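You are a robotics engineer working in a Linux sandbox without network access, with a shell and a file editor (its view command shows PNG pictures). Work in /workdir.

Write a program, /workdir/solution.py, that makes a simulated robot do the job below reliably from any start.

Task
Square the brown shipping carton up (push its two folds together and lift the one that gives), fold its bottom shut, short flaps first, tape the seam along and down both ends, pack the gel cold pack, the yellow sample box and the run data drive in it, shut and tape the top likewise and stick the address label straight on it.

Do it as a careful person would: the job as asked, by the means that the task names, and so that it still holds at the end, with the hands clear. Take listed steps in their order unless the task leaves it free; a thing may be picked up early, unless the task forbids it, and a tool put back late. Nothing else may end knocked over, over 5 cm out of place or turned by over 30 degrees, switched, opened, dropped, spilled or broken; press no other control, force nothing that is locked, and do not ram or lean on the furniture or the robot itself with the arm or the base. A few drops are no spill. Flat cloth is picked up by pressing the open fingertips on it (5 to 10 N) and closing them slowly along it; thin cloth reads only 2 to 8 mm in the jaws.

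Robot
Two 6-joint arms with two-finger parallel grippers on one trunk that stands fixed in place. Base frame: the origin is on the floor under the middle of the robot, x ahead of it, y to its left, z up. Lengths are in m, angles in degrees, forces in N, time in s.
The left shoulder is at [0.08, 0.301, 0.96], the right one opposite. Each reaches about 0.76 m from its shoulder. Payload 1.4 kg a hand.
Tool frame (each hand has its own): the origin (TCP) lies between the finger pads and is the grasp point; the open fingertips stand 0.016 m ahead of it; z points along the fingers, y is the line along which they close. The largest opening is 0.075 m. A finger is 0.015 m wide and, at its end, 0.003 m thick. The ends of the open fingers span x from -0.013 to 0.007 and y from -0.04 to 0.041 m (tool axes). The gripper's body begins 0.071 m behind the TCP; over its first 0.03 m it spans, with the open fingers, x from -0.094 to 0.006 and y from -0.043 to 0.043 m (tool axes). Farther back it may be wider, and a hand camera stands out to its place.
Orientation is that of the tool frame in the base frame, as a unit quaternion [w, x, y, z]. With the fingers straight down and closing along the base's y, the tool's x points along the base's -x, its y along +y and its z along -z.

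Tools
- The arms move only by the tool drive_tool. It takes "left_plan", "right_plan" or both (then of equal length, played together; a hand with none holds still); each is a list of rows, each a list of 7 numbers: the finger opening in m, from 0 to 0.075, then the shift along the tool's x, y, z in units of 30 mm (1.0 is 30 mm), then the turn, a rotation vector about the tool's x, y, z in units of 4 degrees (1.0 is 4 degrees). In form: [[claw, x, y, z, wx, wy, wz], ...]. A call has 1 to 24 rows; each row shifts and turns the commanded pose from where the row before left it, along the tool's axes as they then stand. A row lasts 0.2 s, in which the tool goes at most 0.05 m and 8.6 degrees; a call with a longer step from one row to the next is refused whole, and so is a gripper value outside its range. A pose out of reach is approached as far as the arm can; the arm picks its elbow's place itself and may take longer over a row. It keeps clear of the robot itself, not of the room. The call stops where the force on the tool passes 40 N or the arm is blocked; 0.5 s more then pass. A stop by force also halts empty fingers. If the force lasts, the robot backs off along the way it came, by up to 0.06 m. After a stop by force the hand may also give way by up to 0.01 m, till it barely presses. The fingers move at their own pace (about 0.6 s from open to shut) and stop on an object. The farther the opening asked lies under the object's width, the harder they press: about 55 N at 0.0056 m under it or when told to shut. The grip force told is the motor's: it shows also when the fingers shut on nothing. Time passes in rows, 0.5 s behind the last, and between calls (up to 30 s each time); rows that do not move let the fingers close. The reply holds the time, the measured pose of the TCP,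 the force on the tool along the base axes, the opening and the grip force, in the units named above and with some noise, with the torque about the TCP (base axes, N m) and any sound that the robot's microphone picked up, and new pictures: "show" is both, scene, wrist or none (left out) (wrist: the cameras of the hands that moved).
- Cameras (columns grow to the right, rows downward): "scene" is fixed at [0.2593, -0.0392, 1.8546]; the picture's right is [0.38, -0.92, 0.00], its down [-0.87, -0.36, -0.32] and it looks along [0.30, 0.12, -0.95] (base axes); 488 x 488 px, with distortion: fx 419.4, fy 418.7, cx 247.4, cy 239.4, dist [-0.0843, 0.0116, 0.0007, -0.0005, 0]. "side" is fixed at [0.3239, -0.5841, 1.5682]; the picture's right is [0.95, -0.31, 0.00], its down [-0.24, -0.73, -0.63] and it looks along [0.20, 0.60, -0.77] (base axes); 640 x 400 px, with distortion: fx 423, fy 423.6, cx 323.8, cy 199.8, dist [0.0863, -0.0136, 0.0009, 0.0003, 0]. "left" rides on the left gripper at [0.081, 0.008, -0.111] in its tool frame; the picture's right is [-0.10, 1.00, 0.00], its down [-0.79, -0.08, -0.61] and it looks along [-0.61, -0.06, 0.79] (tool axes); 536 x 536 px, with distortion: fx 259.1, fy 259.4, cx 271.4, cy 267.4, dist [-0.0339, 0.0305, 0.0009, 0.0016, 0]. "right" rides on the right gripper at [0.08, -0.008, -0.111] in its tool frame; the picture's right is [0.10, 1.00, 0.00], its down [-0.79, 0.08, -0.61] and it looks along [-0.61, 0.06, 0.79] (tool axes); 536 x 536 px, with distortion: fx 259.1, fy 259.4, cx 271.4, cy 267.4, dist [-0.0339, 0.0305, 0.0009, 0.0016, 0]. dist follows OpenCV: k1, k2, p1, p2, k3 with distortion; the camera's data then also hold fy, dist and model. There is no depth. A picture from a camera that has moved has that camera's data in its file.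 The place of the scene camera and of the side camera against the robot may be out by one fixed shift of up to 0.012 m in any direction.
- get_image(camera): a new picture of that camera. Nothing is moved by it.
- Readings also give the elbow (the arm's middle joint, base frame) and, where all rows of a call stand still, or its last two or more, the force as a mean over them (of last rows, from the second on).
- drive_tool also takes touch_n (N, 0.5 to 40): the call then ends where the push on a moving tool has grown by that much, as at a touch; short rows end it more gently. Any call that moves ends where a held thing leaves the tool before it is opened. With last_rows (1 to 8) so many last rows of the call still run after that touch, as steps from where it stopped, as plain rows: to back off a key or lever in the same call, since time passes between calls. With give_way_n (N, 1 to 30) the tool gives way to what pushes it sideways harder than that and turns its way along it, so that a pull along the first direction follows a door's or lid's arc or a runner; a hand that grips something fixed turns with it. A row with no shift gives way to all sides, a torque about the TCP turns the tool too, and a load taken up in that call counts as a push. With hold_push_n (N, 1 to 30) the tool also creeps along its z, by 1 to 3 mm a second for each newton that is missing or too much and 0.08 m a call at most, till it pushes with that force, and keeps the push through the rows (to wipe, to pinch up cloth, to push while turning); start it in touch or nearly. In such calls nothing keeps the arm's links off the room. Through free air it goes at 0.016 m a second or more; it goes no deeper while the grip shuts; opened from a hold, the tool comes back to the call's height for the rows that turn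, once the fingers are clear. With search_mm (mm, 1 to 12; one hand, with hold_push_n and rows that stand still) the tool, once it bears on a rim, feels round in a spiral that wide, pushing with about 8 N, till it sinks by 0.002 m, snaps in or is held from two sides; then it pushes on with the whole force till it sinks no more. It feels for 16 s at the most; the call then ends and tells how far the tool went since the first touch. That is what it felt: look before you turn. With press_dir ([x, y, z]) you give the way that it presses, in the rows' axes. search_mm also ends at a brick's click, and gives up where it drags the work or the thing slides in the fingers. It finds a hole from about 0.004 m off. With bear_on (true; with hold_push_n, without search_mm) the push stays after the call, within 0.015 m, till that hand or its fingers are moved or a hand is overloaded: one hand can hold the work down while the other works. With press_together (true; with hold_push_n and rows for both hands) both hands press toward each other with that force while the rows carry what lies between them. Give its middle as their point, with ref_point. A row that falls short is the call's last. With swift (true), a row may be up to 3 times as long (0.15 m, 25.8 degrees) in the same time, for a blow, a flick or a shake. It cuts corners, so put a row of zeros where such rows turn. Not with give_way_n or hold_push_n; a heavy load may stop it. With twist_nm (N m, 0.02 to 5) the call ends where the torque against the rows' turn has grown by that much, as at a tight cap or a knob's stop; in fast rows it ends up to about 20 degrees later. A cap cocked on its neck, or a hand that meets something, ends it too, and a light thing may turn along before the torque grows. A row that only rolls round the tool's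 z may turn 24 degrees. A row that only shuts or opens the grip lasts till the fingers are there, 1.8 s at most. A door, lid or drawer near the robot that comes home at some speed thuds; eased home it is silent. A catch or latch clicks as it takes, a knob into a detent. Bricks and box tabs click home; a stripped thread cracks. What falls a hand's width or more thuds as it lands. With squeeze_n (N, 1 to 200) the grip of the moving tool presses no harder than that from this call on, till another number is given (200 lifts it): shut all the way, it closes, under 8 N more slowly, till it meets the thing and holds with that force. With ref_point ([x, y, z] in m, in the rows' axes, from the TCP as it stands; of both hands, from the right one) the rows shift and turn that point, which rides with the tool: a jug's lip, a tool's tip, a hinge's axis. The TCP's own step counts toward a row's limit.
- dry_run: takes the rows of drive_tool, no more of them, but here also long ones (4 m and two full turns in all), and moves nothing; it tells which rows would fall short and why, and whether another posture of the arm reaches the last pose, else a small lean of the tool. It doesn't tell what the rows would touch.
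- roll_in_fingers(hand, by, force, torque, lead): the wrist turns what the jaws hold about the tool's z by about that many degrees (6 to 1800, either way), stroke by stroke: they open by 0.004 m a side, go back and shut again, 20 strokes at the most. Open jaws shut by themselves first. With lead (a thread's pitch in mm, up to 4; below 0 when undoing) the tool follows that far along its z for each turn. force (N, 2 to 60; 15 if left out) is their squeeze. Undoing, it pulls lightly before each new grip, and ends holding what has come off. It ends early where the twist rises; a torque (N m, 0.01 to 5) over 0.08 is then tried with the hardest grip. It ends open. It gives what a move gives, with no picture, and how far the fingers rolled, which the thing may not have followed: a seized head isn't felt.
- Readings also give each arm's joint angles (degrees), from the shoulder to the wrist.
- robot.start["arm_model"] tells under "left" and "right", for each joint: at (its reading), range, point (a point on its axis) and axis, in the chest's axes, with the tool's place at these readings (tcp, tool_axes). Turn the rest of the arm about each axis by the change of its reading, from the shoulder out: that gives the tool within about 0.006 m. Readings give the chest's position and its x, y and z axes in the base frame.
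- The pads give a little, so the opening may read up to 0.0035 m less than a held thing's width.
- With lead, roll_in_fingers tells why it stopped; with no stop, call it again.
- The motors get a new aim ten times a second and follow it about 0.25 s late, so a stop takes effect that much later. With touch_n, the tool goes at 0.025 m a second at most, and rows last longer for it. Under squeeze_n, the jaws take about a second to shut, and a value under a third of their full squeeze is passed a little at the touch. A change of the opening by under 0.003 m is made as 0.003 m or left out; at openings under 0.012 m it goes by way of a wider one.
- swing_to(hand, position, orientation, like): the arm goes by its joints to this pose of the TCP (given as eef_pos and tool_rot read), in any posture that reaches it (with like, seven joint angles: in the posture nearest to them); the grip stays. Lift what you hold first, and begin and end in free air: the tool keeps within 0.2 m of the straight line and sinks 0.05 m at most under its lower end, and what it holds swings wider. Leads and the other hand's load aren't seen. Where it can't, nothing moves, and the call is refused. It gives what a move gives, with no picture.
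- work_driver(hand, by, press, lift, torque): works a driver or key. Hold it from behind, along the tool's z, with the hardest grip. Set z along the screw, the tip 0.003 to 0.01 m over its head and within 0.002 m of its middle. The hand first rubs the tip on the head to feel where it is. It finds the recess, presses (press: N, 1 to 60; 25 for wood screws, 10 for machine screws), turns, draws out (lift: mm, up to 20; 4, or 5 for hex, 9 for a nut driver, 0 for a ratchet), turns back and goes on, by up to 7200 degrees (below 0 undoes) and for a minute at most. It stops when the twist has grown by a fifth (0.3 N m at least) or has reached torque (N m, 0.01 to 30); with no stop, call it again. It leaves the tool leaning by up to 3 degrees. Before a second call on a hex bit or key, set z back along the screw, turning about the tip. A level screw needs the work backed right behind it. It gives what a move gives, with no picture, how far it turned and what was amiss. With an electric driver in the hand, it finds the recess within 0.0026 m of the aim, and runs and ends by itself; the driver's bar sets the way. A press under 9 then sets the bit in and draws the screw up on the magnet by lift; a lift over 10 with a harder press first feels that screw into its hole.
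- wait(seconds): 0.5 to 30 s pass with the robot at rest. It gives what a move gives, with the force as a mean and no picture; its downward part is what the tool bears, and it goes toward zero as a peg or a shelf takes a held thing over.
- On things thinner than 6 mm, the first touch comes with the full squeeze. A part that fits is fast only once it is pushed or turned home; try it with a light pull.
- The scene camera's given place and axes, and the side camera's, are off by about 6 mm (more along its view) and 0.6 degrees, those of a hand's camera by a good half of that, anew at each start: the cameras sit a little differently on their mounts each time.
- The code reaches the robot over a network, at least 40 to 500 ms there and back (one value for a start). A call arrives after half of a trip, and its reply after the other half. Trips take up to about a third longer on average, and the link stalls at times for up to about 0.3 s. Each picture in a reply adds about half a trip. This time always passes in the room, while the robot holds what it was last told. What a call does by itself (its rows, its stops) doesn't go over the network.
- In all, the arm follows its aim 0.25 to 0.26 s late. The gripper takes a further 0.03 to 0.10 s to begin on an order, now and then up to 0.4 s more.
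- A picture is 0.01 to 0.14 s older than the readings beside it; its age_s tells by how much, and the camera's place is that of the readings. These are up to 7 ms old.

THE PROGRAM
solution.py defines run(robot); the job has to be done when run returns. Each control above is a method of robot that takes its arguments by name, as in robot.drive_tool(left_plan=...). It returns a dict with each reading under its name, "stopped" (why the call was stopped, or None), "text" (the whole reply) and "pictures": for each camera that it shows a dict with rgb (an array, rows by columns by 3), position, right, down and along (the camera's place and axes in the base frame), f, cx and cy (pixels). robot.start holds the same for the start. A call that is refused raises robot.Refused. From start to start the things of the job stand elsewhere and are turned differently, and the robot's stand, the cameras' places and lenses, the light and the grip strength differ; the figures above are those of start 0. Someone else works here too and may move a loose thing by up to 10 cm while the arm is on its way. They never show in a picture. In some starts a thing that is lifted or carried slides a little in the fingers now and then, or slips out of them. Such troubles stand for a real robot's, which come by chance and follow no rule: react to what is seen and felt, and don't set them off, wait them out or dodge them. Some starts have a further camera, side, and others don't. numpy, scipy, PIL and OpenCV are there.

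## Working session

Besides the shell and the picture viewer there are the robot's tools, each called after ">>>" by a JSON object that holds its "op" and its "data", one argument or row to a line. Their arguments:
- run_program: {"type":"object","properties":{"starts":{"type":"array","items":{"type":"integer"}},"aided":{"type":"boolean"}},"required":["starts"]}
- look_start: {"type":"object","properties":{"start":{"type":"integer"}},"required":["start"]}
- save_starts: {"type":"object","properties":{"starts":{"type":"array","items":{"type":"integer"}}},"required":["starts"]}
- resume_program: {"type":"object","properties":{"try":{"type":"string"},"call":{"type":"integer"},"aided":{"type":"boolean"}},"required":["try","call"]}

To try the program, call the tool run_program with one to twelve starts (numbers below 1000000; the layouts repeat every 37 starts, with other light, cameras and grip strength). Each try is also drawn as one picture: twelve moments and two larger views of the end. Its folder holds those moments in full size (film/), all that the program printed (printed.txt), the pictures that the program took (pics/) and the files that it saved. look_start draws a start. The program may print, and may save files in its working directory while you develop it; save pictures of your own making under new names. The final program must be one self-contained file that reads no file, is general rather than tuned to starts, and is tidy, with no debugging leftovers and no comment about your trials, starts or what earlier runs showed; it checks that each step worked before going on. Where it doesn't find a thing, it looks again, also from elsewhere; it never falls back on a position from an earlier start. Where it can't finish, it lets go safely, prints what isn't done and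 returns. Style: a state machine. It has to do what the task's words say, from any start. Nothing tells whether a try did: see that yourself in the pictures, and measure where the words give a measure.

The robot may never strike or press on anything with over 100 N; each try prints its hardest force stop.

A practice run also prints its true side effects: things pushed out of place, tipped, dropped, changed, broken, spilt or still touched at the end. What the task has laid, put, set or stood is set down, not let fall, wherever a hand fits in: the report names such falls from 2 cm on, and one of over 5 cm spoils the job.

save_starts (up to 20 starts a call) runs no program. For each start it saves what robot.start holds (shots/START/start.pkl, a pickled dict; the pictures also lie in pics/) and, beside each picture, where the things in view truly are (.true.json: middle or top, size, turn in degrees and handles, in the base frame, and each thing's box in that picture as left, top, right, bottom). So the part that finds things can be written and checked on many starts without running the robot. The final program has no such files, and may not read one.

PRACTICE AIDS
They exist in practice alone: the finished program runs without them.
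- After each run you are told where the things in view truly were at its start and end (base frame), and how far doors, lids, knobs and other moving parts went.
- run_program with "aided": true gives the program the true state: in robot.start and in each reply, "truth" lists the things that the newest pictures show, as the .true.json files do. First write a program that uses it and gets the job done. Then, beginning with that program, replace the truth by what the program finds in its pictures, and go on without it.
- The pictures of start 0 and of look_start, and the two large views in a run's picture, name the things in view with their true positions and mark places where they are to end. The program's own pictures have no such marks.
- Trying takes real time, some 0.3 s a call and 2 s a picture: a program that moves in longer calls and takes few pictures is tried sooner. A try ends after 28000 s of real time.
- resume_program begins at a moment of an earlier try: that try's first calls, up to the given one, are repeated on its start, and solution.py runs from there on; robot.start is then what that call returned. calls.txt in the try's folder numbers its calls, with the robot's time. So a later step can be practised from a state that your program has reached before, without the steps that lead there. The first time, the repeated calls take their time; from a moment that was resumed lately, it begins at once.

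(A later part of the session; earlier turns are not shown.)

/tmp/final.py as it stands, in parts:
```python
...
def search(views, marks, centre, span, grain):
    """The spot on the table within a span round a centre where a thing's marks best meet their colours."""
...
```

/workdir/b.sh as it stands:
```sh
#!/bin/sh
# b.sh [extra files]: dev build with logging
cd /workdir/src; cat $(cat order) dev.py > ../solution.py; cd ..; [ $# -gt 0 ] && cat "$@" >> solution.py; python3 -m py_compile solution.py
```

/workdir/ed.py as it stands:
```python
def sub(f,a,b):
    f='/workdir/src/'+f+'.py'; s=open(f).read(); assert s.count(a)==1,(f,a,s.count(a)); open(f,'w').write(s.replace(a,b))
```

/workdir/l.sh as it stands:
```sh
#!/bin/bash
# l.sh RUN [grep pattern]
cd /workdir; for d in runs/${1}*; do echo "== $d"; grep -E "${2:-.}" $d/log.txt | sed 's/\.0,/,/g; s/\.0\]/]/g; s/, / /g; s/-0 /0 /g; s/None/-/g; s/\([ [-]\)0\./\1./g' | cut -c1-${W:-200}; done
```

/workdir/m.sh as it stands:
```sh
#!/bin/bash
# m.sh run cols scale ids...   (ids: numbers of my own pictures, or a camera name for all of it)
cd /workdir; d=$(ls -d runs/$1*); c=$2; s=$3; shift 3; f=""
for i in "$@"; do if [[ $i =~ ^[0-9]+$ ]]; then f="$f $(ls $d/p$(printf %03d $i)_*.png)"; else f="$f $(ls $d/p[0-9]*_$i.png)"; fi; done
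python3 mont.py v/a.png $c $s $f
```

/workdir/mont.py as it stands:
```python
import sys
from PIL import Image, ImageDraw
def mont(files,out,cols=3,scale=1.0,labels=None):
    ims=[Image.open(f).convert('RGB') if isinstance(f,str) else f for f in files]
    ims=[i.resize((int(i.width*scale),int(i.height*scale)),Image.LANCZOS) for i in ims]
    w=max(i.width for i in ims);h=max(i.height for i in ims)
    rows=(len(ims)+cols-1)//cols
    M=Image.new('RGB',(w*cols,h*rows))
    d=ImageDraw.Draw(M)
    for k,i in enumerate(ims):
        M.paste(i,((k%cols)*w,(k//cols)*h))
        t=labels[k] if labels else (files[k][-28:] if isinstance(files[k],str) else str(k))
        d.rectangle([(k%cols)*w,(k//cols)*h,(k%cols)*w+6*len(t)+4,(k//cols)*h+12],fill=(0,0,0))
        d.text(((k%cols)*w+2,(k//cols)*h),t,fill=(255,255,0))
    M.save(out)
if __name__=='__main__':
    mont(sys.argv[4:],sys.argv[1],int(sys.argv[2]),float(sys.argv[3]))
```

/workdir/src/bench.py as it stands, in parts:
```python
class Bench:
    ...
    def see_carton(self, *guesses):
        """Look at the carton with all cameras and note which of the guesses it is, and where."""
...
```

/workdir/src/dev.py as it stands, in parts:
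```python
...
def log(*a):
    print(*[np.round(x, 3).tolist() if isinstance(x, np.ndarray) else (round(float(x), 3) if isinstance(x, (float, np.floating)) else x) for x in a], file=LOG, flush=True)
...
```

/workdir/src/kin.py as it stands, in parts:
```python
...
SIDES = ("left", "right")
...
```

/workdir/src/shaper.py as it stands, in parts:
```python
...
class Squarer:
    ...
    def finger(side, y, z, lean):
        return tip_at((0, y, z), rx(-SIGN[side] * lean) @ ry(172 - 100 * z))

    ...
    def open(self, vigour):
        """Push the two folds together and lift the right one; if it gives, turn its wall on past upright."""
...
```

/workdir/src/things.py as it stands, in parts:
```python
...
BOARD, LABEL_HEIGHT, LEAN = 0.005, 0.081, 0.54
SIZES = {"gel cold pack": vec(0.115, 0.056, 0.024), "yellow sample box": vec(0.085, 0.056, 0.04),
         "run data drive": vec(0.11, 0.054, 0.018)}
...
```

```bash
cd /workdir; PYTHONPATH=. python3 - <<'E'
from ed import sub
sub('shaper',"((9, 0), (18, 0.003), (25, 0.013), (24, 0.02), (22, 0.028), (18, 0.04), (13, 0.06), (9, 0.09), (5, 0.12))","((9, 0), (15, 0.003), (21, 0.013), (22, 0.018), (20, 0.027), (17, 0.04), (13, 0.06), (9, 0.09), (5, 0.12))\n    LEAN = {\"left\": 18, \"right\": -2}")
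sub('shaper','[self.finger("left", 0.137, 0, 10), ','[self.finger("left", 0.137, 0, self.LEAN["left"]), ')
sub('shaper','[self.finger("right", -0.307, 0, -5), ','[self.finger("right", -0.307, 0, self.LEAN["right"]), ')
sub('shaper','self.finger("left", 0.123 + gap, rise, 10), 0.9','self.finger("left", 0.123 + gap, rise, self.LEAN["left"]), 0.9')
sub('shaper','z + rise, 200 * z - 5), force','z + rise, self.LEAN["right"] + 175 * z), force')
E
ls runs/095_start208/p{197,198,199,200,209,210,211,212,213,214,215,216}*png | xargs -n1 basename | tr '\n' ' '; ./m.sh 095_start208 4 0.8 197 198 200 210 211 212 213 216
```

```text
p197_left.png p198_right.png p199_scene.png p200_side.png p209_scene.png p210_side.png p211_left.png p212_right.png p213_left.png p214_right.png p215_scene.png p216_side.png 
```

View /workdir/v/a.png

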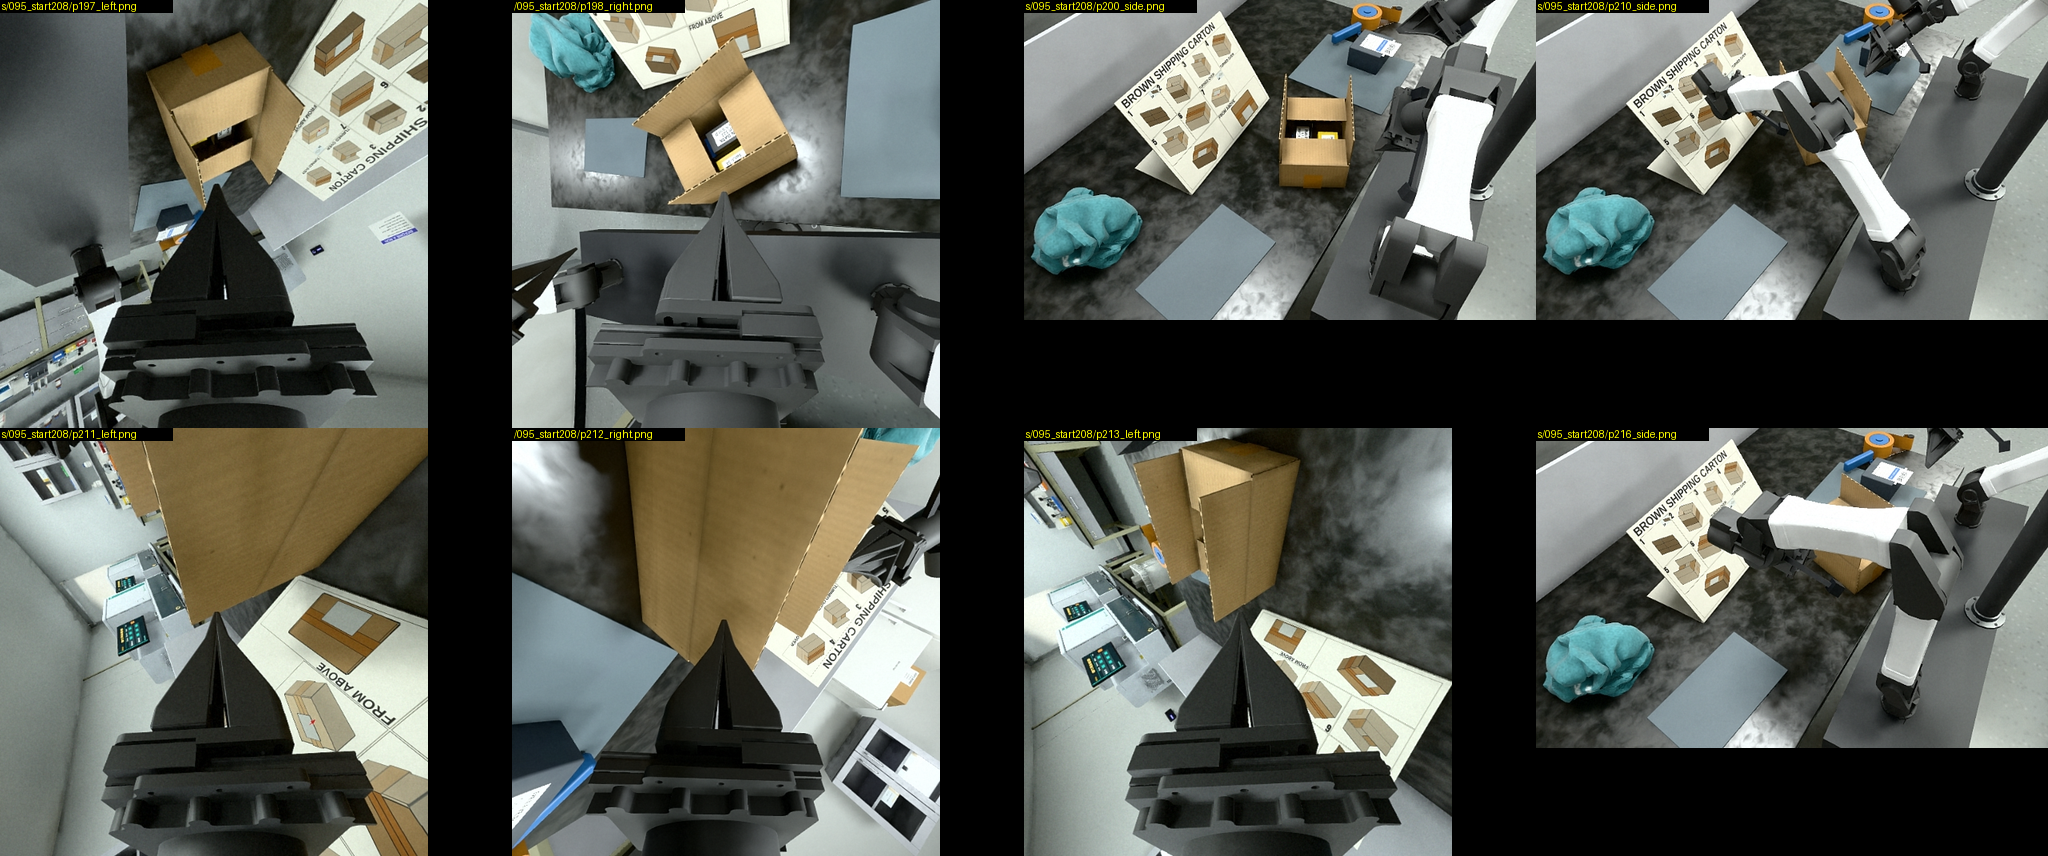

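```bash
cd /workdir; cat src/carton.py; sed -n '/^def fit_edges/,$p' src/see.py; W=190 ./l.sh 095_start185 | sed -n '/STATE turn_over/,$p' | grep -v -E '^(rating|glance|find|gun)' | tail -n +18 | sed 's/tilt 90 wall//; s/ b \[[^]]*\]//; s/ real.*//' | head -60
```

```text
FLAP, TOP, END = 0.085, 0.0525, 0.124
SHORT, LONG = {"left": 1, "right": 3}, {"left": 0, "right": 2}

# Where tape has to lie on each face of the standing carton: from, to, and the face's normal.
TAPED = {"seam": ((0, -0.115, TOP), (0, 0.115, TOP), UP)}
TAPED.update({side + " end": ((0, y * END, TOP - 0.016), (0, y * END, TOP - 0.045), (0, y, 0)) for side, y in SIGN.items()})


def hinge(k):
    """Frame of an upper flap's crease (x outward, z up): k counts the walls round, the even ones being long."""
    return pose((0, 0, 0), rz(90 * k)) @ pose((0.122, 0, 0.047) if k % 2 else (0.087, 0, 0.0505))


def on_wall(k, height, along=0.0):
    """A point on the outside of a wall of the standing carton, and the wall's normal."""
    H = hinge(k)
    return apply(H, (0.002, along, height - H[2, 3])), H[:3, 0]


def on_flap(k, angle, radius):
    F = hinge(k) @ pose((0, 0, 0), ry(-angle))
    return apply(F, (0.002, 0, radius)), F[:3, 0]


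class Carton(namedtuple("Carton", "spot angles")):
    """The carton in one of its shapes: where it is (x, y, heading) and the angles of its creases."""

    HEIGHT = 0.0

    @property
    def frame(self):
        return moved(on_table(self.spot), self.HEIGHT * UP)

    def blocks(self, frame=None):
        frame = self.frame if frame is None else frame
        return [(frame @ T, size) for T, size in self.sheets()]

    def polygons(self, inset=0.0):
        corners = np.array([(1, -1, -1), (1, 1, -1), (1, 1, 1), (1, -1, 1)])
        return np.array([apply(T, corners * (np.array(size) / 2 - inset)) for T, size in self.blocks()])

    def touch(self, point, normal, turn=np.eye(3)):
        return Touch(apply(self.frame, point), self.frame[:3, :3] @ normal, self.blocks(), turn)


class Tube(Carton):
    """Lying on its front wall, under whose middle the frame is; its one angle is 0 when flat and 90 when square."""

    def sheets(self):
        lean = 0.172 * vec(0, -cos(self.angles[0]), sin(self.angles[0]))
        ring = vec(0, 0, 0.002) + np.outer((-1, 1, 1, -1), (0, 0.121, 0)) + np.outer((0, 0, 1, 1), lean)
        return [(pose((a + b) / 2, axes(b - a, np.cross(b - a, (1, 0, 0)))), (0.004, 0.27, np.linalg.norm(b - a)))
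                for a, b in zip(ring, np.roll(ring, -1, 0))]


class Upright(Carton):
    """Standing on its shut bottom. The frame is amid the walls, y along the seam; the angles are the upper flaps'."""

    HEIGHT, LEGS = 0.0525, 0.0

    def is_loose(self):
        """Whether no flap keeps the walls square yet."""
        return self.LEGS > 0 and max(self.angles) < 20

    def sheets(self):
        sheets = []
        for k, angle in enumerate(self.angles):
            width, height = 0.176 if k % 2 else 0.246, 0.101 + self.LEGS
            sheets.append((hinge(k) @ pose((0, 0, -height / 2)), (0.004, width, height)))
            sheets.append((hinge(k) @ pose(ry(-angle) @ UP * FLAP / 2, ry(-angle)), (0.004, width - 0.01, FLAP)))
        return sheets


class Inverted(Upright):
    """Standing bottom up on its open top flaps."""

    HEIGHT, LEGS = 0.1355, FLAP


class Toppled(Inverted):
    """Lying on a long wall, its shut bottom toward the robot."""

    HEIGHT, FACING = 0.089, -1

    @property
    def frame(self):
        return super().frame @ pose((self.FACING * FLAP / 2, 0, 0), ry(90 * self.FACING))


class ToppledAway(Toppled):
    FACING = 1


def card_marks(carton):
    return [("card", around(carton._replace(spot=np.zeros(3)).polygons(0.008), 3) - TABLE * UP)]


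def shows_tape(views, carton, face="seam"):
    """Whether a stripe that is redder than the card runs along the seam of the shut carton, or down one of its ends.
    None if no picture shows that face."""
    (start, end, normal), shares = TAPED[face], []
    points = apply(carton.frame, np.linspace(start, end, 20) + np.outer((-0.05, -0.008, 0.008, 0.05), (1, 0, 0))[:, None])
    for view in views:
        uv, seen = view.project(points)
        if seen.all(0).sum() > 11 and unit(apply(inv(carton.frame), view.T[:3, 3]) - start) @ normal > 0.15:
            red, green, _ = cv2.GaussianBlur(view.rgb + 10.0, (0, 0), 1.5)[view.index(uv[:, seen.all(0)])].T
            redness = np.array([np.log(red / green) / 0.025, (red - green) / green.mean(1, keepdims=True) / 0.06])
            shares.append((redness[..., 1:3] - redness[..., ::3] > 1).all((0, 2)).mean())
    shows_tape.last = np.round(shares, 2) #D
    return max(shares) > 0.82 if shares else None


def find_carton(views, guess, span=None):
    """A guess at the carton fitted to the pictures, and the share of its outline that they bear out."""
    def shaped(x):
        return guess._replace(spot=x[:3], angles=x[3:-1])

    def scene(x):
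        F, askew = shaped(x).frame, np.eye(4)
        askew[1, 0] = x[-1] * (guess.HEIGHT > 0)
        polygons = apply(F @ askew @ inv(F), shaped(x).polygons())
        return [(view, view.T, "card", polygons) for view in views]

    start = guess.spot if span is None else search(views, card_marks(guess), guess.spot, span, (0.025, 12))[0]
    x, _, share = fit_edges(scene, np.r_[start, guess.angles, 0], [0.02, 0.02, 8, *[8] * len(guess.angles), 0.05], (28, 16, 9, 5, 4))
    find_carton.askew = x[-1] #D
    return shaped(x), share
def fit_edges(scene, x, spread, reaches):
    """Bend unknowns, each within about its spread, till silhouettes lie on the pictures' edges.

    scene(x) lists (view, its pose, colour, polygons). Gives the unknowns, the doubt left in each, and the share of
    the visible silhouettes that lies on an edge.
    """
    middle, spread = np.array(x, float), np.asarray(spread, float)
    x = middle.copy()

    def misses(x):
        return np.concatenate([((view.project(outline(polygons)[which, 0], T)[0] - pixels) * normal).sum(1)
                               for (view, T, _, polygons), (which, pixels, normal, _) in zip(scene(x), found)])

    for reach in reaches:
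        found = [find_edges(*entry, reach) for entry in scene(x)]
        weight, miss = np.concatenate([edges[3] for edges in found]), misses(x)
        J = np.column_stack([misses(x + d) - miss for d in np.diag(spread * 1e-3)]) * 1e3
        step, scale = np.zeros(len(x)), max(1.0, reach / 5)
        for _ in range(6):
            w = weight / (scale ** 2 + (miss + J @ step) ** 2) / 3
            step = np.linalg.solve(J.T * w @ J + np.eye(len(x)), (middle - x) / spread - J.T * w @ miss)
        x, miss = x + step * spread, miss + J @ step
    doubt = np.sqrt(np.diag(np.linalg.inv(J.T * w @ J + np.eye(len(x))))) * spread
    return x, doubt, ((weight > 0) & (np.abs(miss) < 2.5)).sum() / max(len(miss), 1)


def find(views, thing, centre, span):
    """The frame on the table of a thing that lies within a span round a spot, or None."""
    x, score = search(views, thing.marks, centre, span, thing.grain)
    x, doubt, share = fit_edges(lambda x: [(view, view.T, colour, apply(on_table(x), polygons))
                                           for view in views for colour, polygons in thing.parts],
                                x, (0.01, 0.01, 6), (9, 8, 5, 4, 3))
    find.last = x, score, doubt, share #D
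    return on_table(x) if score > thing.least and share > 0.3 else None


def find_brink(views):
    """The frame of the table's front edge: the line on its top that shows as an edge in all the pictures."""
    X = np.array([(x, 0, yaw) for x in np.arange(0.14, 0.44, 0.004) for yaw in np.arange(-12, 12.1, 0.75)])
    pairs = np.array([[(x, y, 0) for y in np.arange(-0.5, 0.5, 0.025)] for x in (-0.006, 0.006)])
    points = np.array([apply(on_table(x), pairs) for x in X])
    total, count = 0, 100
    for view in views:
        uv, seen = view.project(points)
        grey = np.log(cv2.GaussianBlur(view.rgb.mean(2), (0, 0), 1) + 15)[view.index(uv)]
        seen = (seen & (view.like("card")[view.index(uv)] < 0.3)).all(1)
        total, count = total + (seen * np.minimum(np.abs(grey[:, 0] - grey[:, 1]), 0.4)).sum(1), count + seen.sum(1)
    find_brink.last = (total / count).max(), np.median(total / count) #D
    return on_table(X[np.argmax(total / count)])
STATE pack #474 sim 827
item yellow p184 [-36 14 -4] yaw -7 tilt 36 [.743 .833] tcp [-34 0 6] [0 0 -5] 0 in [.456 .101 .748 18]
item yellow p185 [-36 19 -25] yaw -6 tilt 4 [.744 .79] tcp [-17 0 198] [0 0 -0] 0 in [.456 .101 .748 18]
STATE pack #487 sim 846
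station [.46 .1 20] .987
pick run data drive .665 [.766 0 -.643] width .054
STATE pack #502 sim 868
item run da p195 [39 18 -7] yaw 0 tilt 11 [.771 .8] tcp [35 13 -2] [0 0 -2] 0 in [.456 .101 .748 18]
item run da p196 [40 17 -12] yaw 0 tilt 0 [.771 .79] tcp [18 14 201] [0 0 -0] 0 in [.456 .101 .748 18]
STATE pack #515 sim 889
upper run data drive True [.034 .014]
upper yellow sample box True [-.034 .014]
STATE short_flaps #517 sim 890
station [.46 .1 20] .987
reached [117.168 152.07]
SEE p205 Upright [.457 .099 18.92] [1 67 2 88] .86 sk 2 | in [.456 .101 .748 18]  88 t [66 85 1 1]
STATE short_flaps #548 sim 930
STATE shift_goods #548 sim 930
station [.46 .1 20] .987
item run da p209 [39 15 -12] yaw -1 tilt 0 [.771 .789] tcp [30 20 10] [0 0 -2] 0 in [.456 .101 .748 18]
item run da p210 [41 -12 -12] yaw 0 tilt 0 [.771 .789] tcp [30 -3 12] [1 -3 -4] 0 in [.456 .101 .748 18]
STATE short_flaps #560 sim 951
STATE shift_goods #560 sim 951
station [.46 .1 20] .987
item yellow p214 [-37 17 -26] yaw -7 tilt 3 [.743 .789] tcp [-35 19 7] [0 0 -2] 1 in [.456 .101 .748 18]
item yellow p215 [-37 17 -26] yaw -7 tilt 3 [.743 .789] tcp [-34 7 8] [1 -2 -3] 3 in [.456 .101 .748 18]
STATE short_flaps #571 sim 965
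station [.46 .1 20] .987
reached [157.906 117.941]
SEE p223 Upright [.451 .118 18.348] [2 76 2 88] .86 sk 2 | in [.451 .12 .748 18]  88 t [76 85 1 1]
STATE long_flaps #596 sim 995
station [.53 .03 60] .9
SEE p231 Upright [.513 .042 50.586] [3 75 0 93] .85 sk 1 | in [.512 .042 .748 49]  88 t [76 85 1 1]
SEE p239 Upright [.537 .028 59.225] [4 77 -1 98] .86 sk 2 | in [.533 .028 .748 59]  88 t [76 85 1 1]
reached [12.948 30.694]
SEE p247 Upright [.537 .029 60.961] [3 77 12 101] .87 sk 1 | in [.534 .028 .748 60]  89 t [76 85 2 10]
STATE short_flaps #664 sim 1097
STATE shift_goods #664 sim 1097
station [.46 .14 20] 1.162
SEE p255 Upright [.503 .075 48.5] [4 74 13 87] .86 sk 1 | in [.505 .075 .748 48]  89 t [76 85 2 10]
SEE p263 Upright [.456 .143 19.334] [3 77 13 88] .92 sk 2 | in [.456 .144 .748 19]  89 t [76 85 1 10]
item run da p267 [41 -13 -12] yaw 1 tilt 0 [.771 .789] tcp [30 -8 10] [0 0 -3] 0 in [.456 .144 .748 19]
item run da p268 [40 24 -12] yaw 1 tilt 0 [.771 .789] tcp [28 27 9] [0 1 -3] 0 in [.456 .144 .748 19]
STATE short_flaps #711 sim 1179
station [.46 .14 20] 1.061
reached [117.837 152.68]
SEE p276 Upright [.456 .141 19.422] [3 77 13 89] .93 sk 2 | in [.457 .142 .748 19]  89 t [76 86 1 10]
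STATE short_flaps #734 sim 1207
STATE shift_goods #734 sim 1207
station [.46 .14 20] 1.089
item run da p280 [40 24 -12] yaw 1 tilt 0 [.771 .789] tcp [32 17 11] [0 0 -3] 0 in [.457 .142 .748 19]
item run da p281 [42 2 -12] yaw 2 tilt 0 [.771 .789] tcp [32 -5 12] [1 -2 -4] 0 in [.457 .142 .748 19]
STATE short_flaps #747 sim 1230
STATE shift_goods #747 sim 1230
station [.46 .14 20] 1.089
item run da p285 [42 2 -12] yaw 2 tilt 0 [.771 .789] tcp [30 19 9] [0 0 -2] 0 in [.457 .142 .748 19]
item run da p286 [42 -12 -12] yaw 2 tilt 0 [.771 .789] tcp [31 8 11] [1 -1 -3] 0 in [.457 .142 .748 19]
STATE short_flaps #758 sim 1244
STATE shift_goods #758 sim 1244
station [.46 .14 20] 1.089
```

```bash
cd /workdir; sed -n '1,/^class Labeller/p' src/packer.py; W=190 ./l.sh 095_start185 | sed -n '/STATE turn_over/,$p' | grep -v -E '^(rating|glance|find|gun|station)' | sed 's/tilt 90 wall//; s/ b \[[^]]*\]//; s/ real.*//; s/ in \[.*//' > /tmp/a; sed -n '4,14p' /tmp/a; tail -14 /tmp/a
```

```text
class Packer:
    """Packs with the left hand: the two flat things on each other at the far wall, the yellow box at the near one."""

    LOWER, UPPER, BESIDE = (0.034, -0.002), (0.034, 0.013), (-0.034, 0.002)
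    FLOOR = 0.007 - Upright.HEIGHT
    OPEN_TIPS = np.array([(x, y, 0.016) for x in (-0.013, 0.007) for y in (-0.04, 0.04)])
    GRASPS = grid(range(-60, 61, 10), range(-10, 11, 5), (0, 180))
    ENTRIES = grid((90, -90), range(-15, 16, 5), range(-12, 13, 4), range(-30, 31, 15), (-15, 0, 15))

    def __init__(self, bench):
        self.bench, self.arms, self.room = bench, bench.arms, bench.room
        self.packed, self.tops = [], {}
        self.entries = {up: np.array([rz(turn) @ rx(tilt + more_tilt * up ** 2) @ aim(0, pitch + more_pitch * up ** 2)
                                      for turn, pitch, tilt, more_pitch, more_tilt in self.ENTRIES]) for up in (1, 0.75, 0.5, 0.25, 0)}

    def plan_pick(self, name):
        """Rating, the tool pose to grip a thing in, and the frame that the thing takes between the jaws."""
        F, (pitch, tilt, roll) = self.bench.places[name], self.GRASPS.T
        R = np.array([rx(t) @ aim(0, p, r) for p, t, r in self.GRASPS])
        height = BOARD + 0.004 + np.maximum(SIZES[name][2] - 0.002, -(self.OPEN_TIPS @ R.transpose(0, 2, 1))[..., 2].min(1))
        T = F @ poses(np.outer(height, UP), R)
        value = rate(self.room, "left", [T, pose(0.07 * UP) @ T], 0.075, touch=("table", "goods board"), skip=(name,))
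        i = np.argmax(3 * np.minimum(value, 0.4) - np.abs(pitch) / 80 - np.abs(tilt) / 20 - np.abs(ik_rows("left", T)[0][:, 5]) / 2000)
        return value[i] - abs(tilt[i]) / 50, T[i], F @ pose(height[i] * UP, rx(tilt[i])) @ pose(-height[i] * UP)

    def plan_place(self, box, seat, height, upward=-UP):
        """Rating and the hand's way down to a height over a seat; upward is the held thing's top in the tool frame."""
        end, top = vec(*seat, self.FLOOR + height), vec(seat[0] / 2, seat[1], 0.2)
        stacks = [box.frame @ poses(end + (top - end) * up, R) for up, R in self.entries.items()]
        value = rate(self.room.empty_handed(), "left", stacks, 0.066, [box.blocks()] * 5, touch=("table",))
        slant = np.degrees(np.arccos(np.clip(self.entries[0][:, 2] @ upward, -1, 1)))
        i = np.argmax(np.minimum(value, 0.5) - slant / 80 - np.abs(self.ENTRIES[:, 3:]).sum(1) / 500)
        return value[i], [stack[i] for stack in stacks]

    def plan_shift(self, box, seat):
        """Rating, and the poses of the shut fingers on a packed thing at either end of the gap between the short flaps."""
        x, pitches = 0.94 * seat[0], {"left": (0, -8, 8), "right": (20, 12, 22)}
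        ends = both(lambda side: np.array([box.frame @ tip_at((x, 0.0145 + 0.01 * SIGN[side] - pitch / 1150, -0.004), aim(-90, pitch))
                                           for pitch in pitches[side]]))
        value = rate(self.room, "left", [pose(z * UP) @ T for T in ends.values() for z in (0, 0.15)], 0.0, skip=("carton",))
        return value.max(), both(lambda side: ends[side][value.argmax()])

    def rating(self, box):
        return min(3.5 * self.plan_place(box, self.LOWER, 0.026)[0], 3.5 * self.plan_place(box, self.BESIDE, 0.042)[0],
                   1.5 * self.plan_shift(box, self.UPPER)[0])

    def contents(self):
        """What is in the carton, with anything that slipped out of the fingers over it."""
        for name in SIZES:
            place = inv(self.bench.carton.frame) @ self.bench.places[name]
            if name not in self.packed and (np.abs(place[:2, 3]) < (0.06, 0.09)).all():
                self.packed.append(name)
                self.room.drop(name)
        return self.packed

    def see_tops(self):
        """From over the open carton, see where the two things lie that reach up into the swing of the short flaps."""
        upper, B = [name for name in self.packed if name != "yellow sample box"][-1], self.bench.carton.frame
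        self.arms.go({"left": self.plan_place(self.bench.carton, self.UPPER, 0.044)[1][0]})
        views = self.bench.eyes.look("left")
        for name, (x, y), top in ((upper, self.UPPER, 0.049), ("yellow sample box", self.BESIDE, 0.047)):
            half_hidden = labelled_block(name, top - SIZES[name][2], "card")._replace(least=0.4)
            F = find(views, half_hidden, spot(B @ pose((1.06 * x, y / 2, 0), rz(90))), vec(0.015, 0.03, 10))
            self.tops[name] = vec(x, y / 2 if F is None else (inv(B) @ F)[1, 3])
            log('upper', name, F is not None, self.tops[name]) #D

    def jutting(self, side):
        """How far the goods reach from the middle toward one end, and which of them does."""
        return max((SIZES[name][0] / 2 + SIGN[side] * y, name) for name, (_, y) in self.tops.items())

    def shift(self, side, allowed):
        """Slide a thing away from one end: the upper one is too long for both short flaps to be bent past it where it lies."""
        arms, (jut, name) = self.arms, self.jutting(side)
        value, ends = self.plan_shift(self.bench.carton, self.tops[name])
        needs(value, "make room for a flap")
        stroke = np.clip(jut - allowed + 0.004, 0.008, 0.023)
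        self.tops[name][1] -= SIGN[side] * stroke
        start, end = ends[side], blend(ends[side], ends[other_side(side)], stroke / 0.023)
        force = 1.5 * unit((end - start)[:3, 3]) - 3 * UP
        self.bench.stand_aside("right")
        arms.claw["left"] = 0.0
        self.bench.approach({"left": moved(start, 0.15 * UP)})
        arms.settle({"left": moved(start, 0.1 * UP)})
        arms.move({"left": [start, (start, -3 * UP)]}, 0.012)
        self.told(name) #D
        arms.move({"left": [(start, force), (end, force)]}, 0.008)
        self.told(name) #D
        arms.move({"left": [end, moved(end, 0.15 * UP)]})

    def fetch(self):
        """Take the next thing that is within reach; if none is, draw the nearest one closer."""
        name = max((name for name in SIZES if name not in self.packed), key=lambda name: min(self.plan_pick(name)[0], 0.2))
        self.bench.sight(name, "left")
        if self.plan_pick(name)[0] > 0.15:
            self.pick(name)
        else:
            self.drag(name)

    def drag(self, name):
        """Slide a thing that lies too far off toward the shoulder, under the fingertips."""
        arms, room, F = self.arms, self.room.empty_handed(), self.bench.places[name]
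        way, top = unit(vec(0.06, 0.3, TABLE) - F[:3, 3]), apply(F, (0, 0, BOARD + SIZES[name][2]))
        start, end = Touch(top + 0.008 * way, UP), Touch(top + 0.098 * way, UP)
        room.drop(name)
        R, value, _ = candidates(room, "left", [start.off(0.04), start, end], arms.at("left")[:3, :3], end_on)
        needs(value[0], "take the " + name)
        arms.claw["left"] = 0.0
        self.bench.approach({"left": start.off(0.04).pose(R[0])}, name)
        arms.settle({"left": start.off(0.02).pose(R[0])})
        arms.move({"left": [start.pose(R[0]), start.pressed(R[0], 5), *((touch.pose(R[0]), 3 * way - 5 * UP) for touch in (start, end)),
                            end.pose(R[0]), end.off(0.04).pose(R[0])]}, 0.009)
        self.bench.note(name, moved(F, 0.09 * way))

    def pick(self, name):
        arms, (_, T, F), (length, width, height) = self.arms, self.plan_pick(name), SIZES[name]
        arms.claw["left"] = 0.075
        self.bench.approach({"left": moved(T, 0.07 * UP)}, name)
        arms.settle({"left": moved(T, 0.045 * UP)})
        arms.settle({"left": T})
        arms.grip("left", 0.0, squeeze_n=12)
        arms.hold(0.5)
        log('pick', name, _, (inv(F) @ T)[:3, 2], 'width', arms.width('left')) #D
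        if abs(arms.width("left") - width) > 0.007:
            arms.grip("left", 0.075, squeeze_n=200)
            raise Again("the %s wasn't gripped" % name)
        middle = vec(0, 0, BOARD + height / 2)
        self.bench.take_up("left", name, inv(T) @ F, [(x * length, 0, middle[2], 0.03) for x in (-0.3, 0, 0.3)], 1.0, middle)
        arms.move({"left": moved(T, 0.07 * UP)}, 0.012)

    def place(self):
        arms, (name, held) = self.arms, self.bench.held["left"]
        under = sum(SIZES[other][2] for other in self.packed if "yellow sample box" not in (name, other))
        seat = self.BESIDE if name == "yellow sample box" else self.UPPER if under else self.LOWER
        value, path = self.plan_place(self.bench.carton, seat, under + inv(held)[2, 3] - BOARD, held[:3, 2])
        needs(value, "pack the carton")
        self.bench.approach({"left": path[0]})
        arms.settle({"left": path[0]})
        arms.move({"left": path[1:3]}, 0.015)
        arms.settle({"left": path[3]})
        arms.move({"left": [path[4], (path[4], -2 * UP)]}, 0.008)
        self.bench.peek('down'); self.told(name) #D
        self.bench.let_go("left", 0.068)
        self.packed.append(name)
        arms.move({"left": path[3::-1]})
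        self.told(name) #D

    def put_back(self):
        if "left" in self.bench.held:
            name, held = self.bench.held["left"]
            T = self.bench.places[name] @ inv(held)
            self.arms.go({"left": moved(T, 0.07 * UP)})
            self.arms.move({"left": T}, 0.012)
            self.bench.let_go("left", 0.075)
            self.arms.move({"left": moved(T, 0.07 * UP)})


class Labeller:
SEE p155 Upright [.503 .101 29.078] [1 1 4 2] .0 sk 3 |
STATE pack #412 sim 729
SEE p163 Upright [.456 .097 18.494] [1 -1 2 2] .71 sk 3 |
pick gel cold pack .602 [.5 0 -.866] width .056
STATE pack #445 sim 785
item gel co p173 [38 -14 -27] yaw 0 tilt 12 [.748 .783] tcp [34 -1 -16] [0 0 -2] 0
item gel co p174 [39 -14 -32] yaw 0 tilt 0 [.747 .772] tcp [17 -2 202] [0 0 -0] 0
STATE pack #460 sim 807
!! find yellow sample box p177 [.634 .546 8.389] err [11 3 -2] .75 .62 True
pick yellow sample box 1.0 [.643 0 -.766] width .056
STATE pack #474 sim 827
STATE short_flaps #758 sim 1244
STATE shift_goods #758 sim 1244
item yellow p290 [-36 7 -26] yaw -4 tilt 3 [.744 .788] tcp [-32 15 49] [3 3 -17] 0
item yellow p291 [-42 0 -26] yaw -1 tilt 3 [.743 .788] tcp [-31 -5 41] [3 1 -16] 0
STATE short_flaps #769 sim 1257
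reached [166.021 116.12]
SEE p299 Upright [.445 .163 22.399] [3 79 13 88] .91 sk 1 |
STATE long_flaps #793 sim 1287
SEE p307 Upright [.489 .049 57.927] [4 75 12 88] .86 sk 1 |
SEE p315 Upright [.506 .015 66.158] [2 77 13 91] .85 sk 1 |
reached [13.972 26.131]
SEE p323 Upright [.502 .014 69.778] [3 76 13 92] .88 sk 1 |
STATE short_flaps #863 sim 1392
END short_flaps #863
```

```bash
cd /workdir; grep -n "SIZES =" -A1 src/things.py; sed -n '/^def labelled_block/,/^def /p' src/things.py; grep -n '"yellow sample box"' src/things.py | tail -2; W=170 ./l.sh 095_start212 'yellow|>>' | grep -v -E 'rip|snap' | sed 's/ in \[.*//';  W=170 ./l.sh 095_start203 'yellow' | sed 's/ in \[.*//'; grep -h "find yellow" runs/0{87,88,89,90,91,92,93,94,95}*/log.txt | grep -v " p2[0-9] \| p1[0-9] " | sed 's/.*err//' | awk '{printf "%s%s%s%s;", $1,$2,$3,$5}' | sed 's/\.0//g'
```

```text
86:SIZES = {"gel cold pack": vec(0.115, 0.056, 0.024), "yellow sample box": vec(0.085, 0.056, 0.04),
87-         "run data drive": vec(0.11, 0.054, 0.018)}
def labelled_block(name, foot, ground):
    colour, (length, width, top) = SHADES[name], SIZES[name] + foot * UP
    marks = [(colour, around(plate(length - 0.014, width - 0.01, top))), ("white", around(plate(0.62 * length, 0.028, top), 3)),
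             (ground, around(plate(length + 0.04, width + 0.025, BOARD), 3))]
    parts = [("white", plate(0.71 * length, 0.0375, top + 0.001)), (colour, solid(plate(length - 0.004, width - 0.002, top), foot))]
    return Thing(marks, parts, (0.012, 20), 0.5)


def tape_gun():
86:SIZES = {"gel cold pack": vec(0.115, 0.056, 0.024), "yellow sample box": vec(0.085, 0.056, 0.04),
== runs/095_start212
  >>#29 ["right hand out of reach approached as far as the arm can: row 6 (row 6: the arm would meet the robot's body; short by .005 m and .0 degrees)"]
  >>refused swing_to it found no way there; nothing moved
find yellow sample box p21 [.576 .456 2.394] err [6 -1 0] .7 .67 True
find yellow sample box p151 [.573 .461 .517] err [3 4 -1] .74 .78 True
glance yellow sample box p154 .712 .709
pick yellow sample box 1.0 [.5 0 -.866] width .0
!! find yellow sample box p161 [.582 .528 24.889] err [-34 -16 29] .36 .15 False
!! find yellow sample box p161 [.599 .494 -62.109] err [-17 -50 -58] .35 .06 False
find yellow sample box p164 [.622 .544 -181.418] err [6 0 3] .73 .78 True
glance yellow sample box p167 .626 .621
pick yellow sample box 1.0 [-.766 0 -.643] width .056
item yellow p171 [-34 17 -0] yaw -14 tilt 44 [.744 .841] tcp [-33 2 4] [0 0 -5] 0
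item yellow p172 [-39 39 -25] yaw -3 tilt 0 [.747 .787] tcp [-17 1 198] [0 0 0] 0
upper yellow sample box True [-.034 .039]
item yellow p196 [-41 40 -25] yaw -3 tilt 4 [.744 .79] tcp [-31 15 11] [0 0 -3] 1
item yellow p197 [-41 40 -25] yaw -3 tilt 4 [.744 .79] tcp [-32 -2 10] [2 -3 -5] 3
item yellow p206 [-41 21 -26] yaw -3 tilt 3 [.744 .789] tcp [-34 22 11] [0 0 -2] 0
item yellow p207 [-42 8 -26] yaw -2 tilt 3 [.744 .788] tcp [-34 10 11] [1 -2 -4] 0
  >>#612 ['right hand out of reach approached as far as the arm can: row 2 (row 2: the arm would meet the other arm; short by .01 m and 1.0 degrees)']
  >>#788 ['stopped in row 3 (right hand): the held thing left the tool; the commanded pose is now the measured one']
== runs/095_start203
find yellow sample box p21 [.457 .436 83.492] err [2 0 0] .7 .81 True
find yellow sample box p143 [.452 .438 83.979] err [-3 2 1] .77 .92 True
glance yellow sample box p146 .708 .713
pick yellow sample box 1.0 [0 0 -1] width .02
!! again the yellow sample box wasn't gripped
!! find yellow sample box p153 [.505 .425 79.833] err [-9 -39 -3] .49 .16 False
!! find yellow sample box p153 [.509 .453 82.895] err [-5 -11 -0] .52 .28 False
find yellow sample box p156 [.511 .466 82.372] err [-3 2 -1] .69 .92 True
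glance yellow sample box p159 .728 .723
pick yellow sample box .844 [0 0 -1] width .056
item yellow p163 [-37 1 -18] yaw 2 tilt 11 [.747 .801] tcp [-34 1 1] [0 0 -4] 0
item yellow p164 [-40 2 -25] yaw 0 tilt 0 [.747 .787] tcp [-20 3 200] [0 0 2] 0
upper yellow sample box True [-.034 .001]
[0,0,-1]0.82;[4,3,1]0.86;[4,4,-0]0.97;[-2,0,0]0.95;[-3,1,2]0.92;[-0,2,-1]0.88;[0,1,1]0.83;[-2,-0,-0]0.87;[-1,1,-0]0.84;[-4,2,-0]0.82;[1,0,-1]0.9;[-2,1,2]0.82;[1,1,-1]0.81;[-2,3,0]0.95;[-3,2,-1]0.98;[0,1,-1]0.93;[-1,2,-0]0.94;[-22,54,-0]0.18;[0,0,-1]0.96;[3,2,-2]0.97;[-2,2,3]0.8;[-2,1,0]0.87;[-2,2,-1]0.91;[-5,1,-2]0.92;[11,3,-2]0.62;[1,1,-1]0.95;[-3,2,1]0.92;[-9,-39,-3]0.16;[-5,-11,-0]0.28;[-3,2,-1]0.92;[-3,3,0]0.83;[-1,2,1]0.82;[1,2,-0]0.81;[3,4,-1]0.78;[-34,-16,29]0.15;[-17,-50,-58]06;[6,-0,3]0.78;[-0,0,1]0.87;[0,-1,-1]0.89;[-1,2,0]0.84;[-1,2,0]0.89;
```

```bash
cd /workdir; python3 - <<'E'
import glob,re
rows=[];S=[]
for f in sorted(glob.glob('runs/0[89]*/log.txt')):
    L=open(f).read().split('\n')
    for i,l in enumerate(L):
        m=re.match(r'pick yellow sample box \S+ \[(\S+),',l)
        if m and abs(float(m[1]))>0.3:
            it=[x for x in L[i:i+8] if x.startswith('item yellow')]
            if len(it)==2: rows.append('%s %s tilt %s y %s'%(f[5:-8],m[1],re.search(r'tilt (\d+)',it[0])[1],re.search(r'\[\S+, (\S+),',it[1])[1]))
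        if l.startswith('reached') and L[i+1].startswith('SEE'):
            r=eval(l[8:])
            if max(r)>140:
                m=re.search(r'SEE \S+ (\w+) \[.*?\] (\[.*?\])',L[i+1]); t=re.search((' t ' if m[1]=='Upright' else ' b ')+r'(\[.*?\])',L[i+1])
                if t:
                    a=eval(m[2]); t=eval(t[1])
                    for k in (0,1):
                        if r[k]>140 and t[k]: S.append((t[k],round(a[1+2*k]),m[1][0],round(r[k])))
print('; '.join(rows)); print(len(S)); print(sorted(S)[:14]); print(sorted(S,key=lambda s:s[1])[:14])
E
grep -c "take the [gyr]" runs/0[89]*/log.txt | grep -v ":0" | tr '\n' ' '; grep -h "take the [gyr]" runs/0[89]*/log.txt | cut -c1-24 | sort | uniq -c
```

```text
087_start150 0.342 tilt 14 y 12.0; 087_start153 -0.5 tilt 17 y 13.0; 091_start174 0.342 tilt 24 y -13.0; 095_start185 0.643 tilt 36 y 19.0; 095_start212 -0.766 tilt 44 y 39.0
197
[(75, 85, 'U', 147), (76, 76, 'U', 158), (76, 79, 'U', 166), (76, 81, 'U', 166), (83, 86, 'U', 160), (84, 81, 'I', 158), (85, 80, 'I', 157), (85, 84, 'U', 159), (85, 87, 'U', 155), (85, 88, 'U', 152), (85, 93, 'U', 160), (85, 94, 'I', 156), (85, 94, 'U', 162), (85, 98, 'I', 160)]
[(76, 76, 'U', 158), (88, 79, 'I', 156), (76, 79, 'U', 166), (85, 80, 'I', 157), (76, 81, 'U', 166), (84, 81, 'I', 158), (88, 83, 'I', 158), (88, 83, 'U', 156), (89, 83, 'I', 156), (86, 84, 'I', 164), (85, 84, 'U', 159), (75, 85, 'U', 147), (87, 85, 'U', 160), (86, 85, 'U', 155)]
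runs/080_start38/log.txt:2 runs/080_start85/log.txt:1 runs/081_start132/log.txt:1 runs/081_start85/log.txt:1 runs/081_start94/log.txt:1 runs/091_start174/log.txt:1       1 <run_path>.GiveUp: the a
      4 rating take the gel cold
      1 rating take the run data
      1 rating take the yellow s
```

```bash
cd /workdir; PYTHONPATH=. python3 - <<'E'
from ed import sub
sub('packer',"""        return value[i] - abs(tilt[i]) / 50, T[i], F @""","""        rating = min(value[i] - abs(tilt[i]) / 50, 1.5 - abs(pitch[i]) * SIZES[name][2])
        return rating, T[i], F @""")
sub('packer','''"""Rating, the tool pose to grip a thing in, and the frame that the thing takes between the jaws."""''','''"""Rating, the tool pose to grip a thing in, and the frame that the thing takes between the jaws.
        The taller a thing, the less it may be gripped aslant, or it won't lie down flat in the carton."""''')
sub('packer',"jut - allowed + 0.004, 0.008","jut - allowed + 0.007, 0.01")
sub('job',"""        self.bench.see_carton()
        self.uncreased = [side for side, angle in zip(SIDES, reached) if side in self.uncreased and angle < 151 - 3 * self.setbacks]
""","""        lacks = np.maximum(151 - reached, 82 - self.bench.see_carton().angles[1::2])
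        self.uncreased = [side for side, lack in zip(SIDES, lacks) if side in self.uncreased and lack > 3 * self.setbacks]
""")
E
./b.sh; grep -n "^def " lib.py; sed -n '/^def tape_gun/,/^def /p' src/things.py; sed -n '/^def outline/,/^def fit_edges/p' src/see.py
```

```text
2:def log(*a): pass
6:def pk(run,i): return pickle.load(open(glob.glob(f'/workdir/runs/{run}*/p{int(i):03d}_*.pkl')[0],'rb'))
8:def start(s): return pickle.load(open(f'/workdir/shots/{s}/start.pkl','rb'))
9:def grid_img(ims,cols,name='a'):
14:def tag(im,t): im=np.ascontiguousarray(im); cv2.putText(im,str(t),(3,14),0,.5,(255,255,0),1); return im
15:def cam(run,i):
17:def cuboid(T,size):
20:def draw(im,c,segs,col=(255,0,0),k=1,T=None):
26:def flat_frame(T):
31:def gun_frame(T):
33:def sample(c,P,image=None):
35:def start_views(s,names=('scene','side'),room=Room()):
43:def polys(im,c,P,col=(255,0,0),k=1,T=None): return draw(im,c,[(p[i-1],p[i]) for p in P for i in range(len(p))],col,k,T)
44:def true_spot(T,n):
48:def run_views(run,ids=None,room=Room()):
59:def bare_eyes(names=('scene','side')):
61:def tri(V,px):
65:def why(room,side,T,op=0,other=None,skip=(),touch=('carton','table')):
75:def job_at(run,n,pic=None):
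85:def sees(run):
92:def bare_views(run,ids,room=Room()):
def tape_gun():
    """The frame lies under the middle of the handle, with x toward the nose."""
    hub, handle = disc(0.13, 0.027, 0.0595, 0.0375), rectangle(-0.059, 0.069, -0.01, 0.01, 0.0505)
    marks = [("blue", around(disc(0.13, 0.027, 0.059, 0.027))), ("orange", around(disc(0.13, 0.027, 0.058, 0.046))),
             ("blue", around(rectangle(-0.05, 0.06, -0.004, 0.004, 0.05)))]
    return Thing(marks, [("blue", hub), ("blue", solid(handle, 0.019))], (0.015, 12), 0.42)


def address_label(height, ground):
def outline(polygons, count=8):
    """Samples along the sides of polygons: for each the point, one a little along and one a little inside."""
    sides = (np.roll(polygons, -1, 1) - polygons)[:, :, None]
    count = max(1, 4 * count // polygons.shape[1])
    p = polygons[:, :, None] + sides * ((np.arange(count) + 0.5) / count)[:, None]
    return np.stack([p, p + 0.01 * sides, p + 0.01 * (polygons.mean(1)[:, None, None] - p)], 3).reshape(-1, 3, 3)


def find_edges(view, T, colour, polygons, reach):
    """Where a colour ends near the silhouette of polygons: which samples, their pixels, normals and weights."""
    uv, seen = view.project(outline(polygons), T)
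    normal = (uv[:, 1] - uv[:, 0])[:, ::-1] * (1, -1)
    normal *= -np.sign(((uv[:, 2] - uv[:, 0]) * normal).sum(1, keepdims=True))
    normal /= np.linalg.norm(normal, axis=1, keepdims=True) + 1e-9
    which = np.flatnonzero(seen[:, 0] & ~view.cover(polygons, T)[view.index(uv[:, 0] + 2.2 * normal)])
    uv, normal, t = uv[which, 0], normal[which], np.arange(-reach - 3, reach + 4)
    if not len(which):
        return which, uv, normal, np.zeros(0)
    grid = (uv[:, None] + normal[:, None] * t[:, None]).astype(np.float32)
    strip = cv2.remap(view.rgb, grid[..., 0], grid[..., 1], cv2.INTER_LINEAR, borderMode=cv2.BORDER_REPLICATE)
    like, slope = likeness(strip, colour), np.linalg.norm(np.gradient(strip.astype(float), axis=1), axis=2)
    contrast = np.maximum((like[:, :-6] + like[:, 1:-5]) / 2 - np.minimum(like[:, 5:-1], like[:, 6:]), 0)
    score = contrast * slope[:, 3:-3] * np.exp(-0.7 * (t[3:-3] / reach) ** 2) * view.clear[view.index(grid[:, 6:])]
    rows, best = np.arange(len(uv)), score.argmax(1)
    before, peak, after = (slope[rows, best + k] for k in (2, 3, 4))
    shift = best - reach + np.clip((after - before) / (2 * np.maximum(2 * peak - before - after, 1e-3)), -1, 1)
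    weight = (contrast[rows, best] > 0.25) * np.clip(score[rows, best] / 8 - 0.2, 0, 1)
    return which, uv + normal * shift[:, None], normal, weight


def fit_edges(scene, x, spread, reaches):
```

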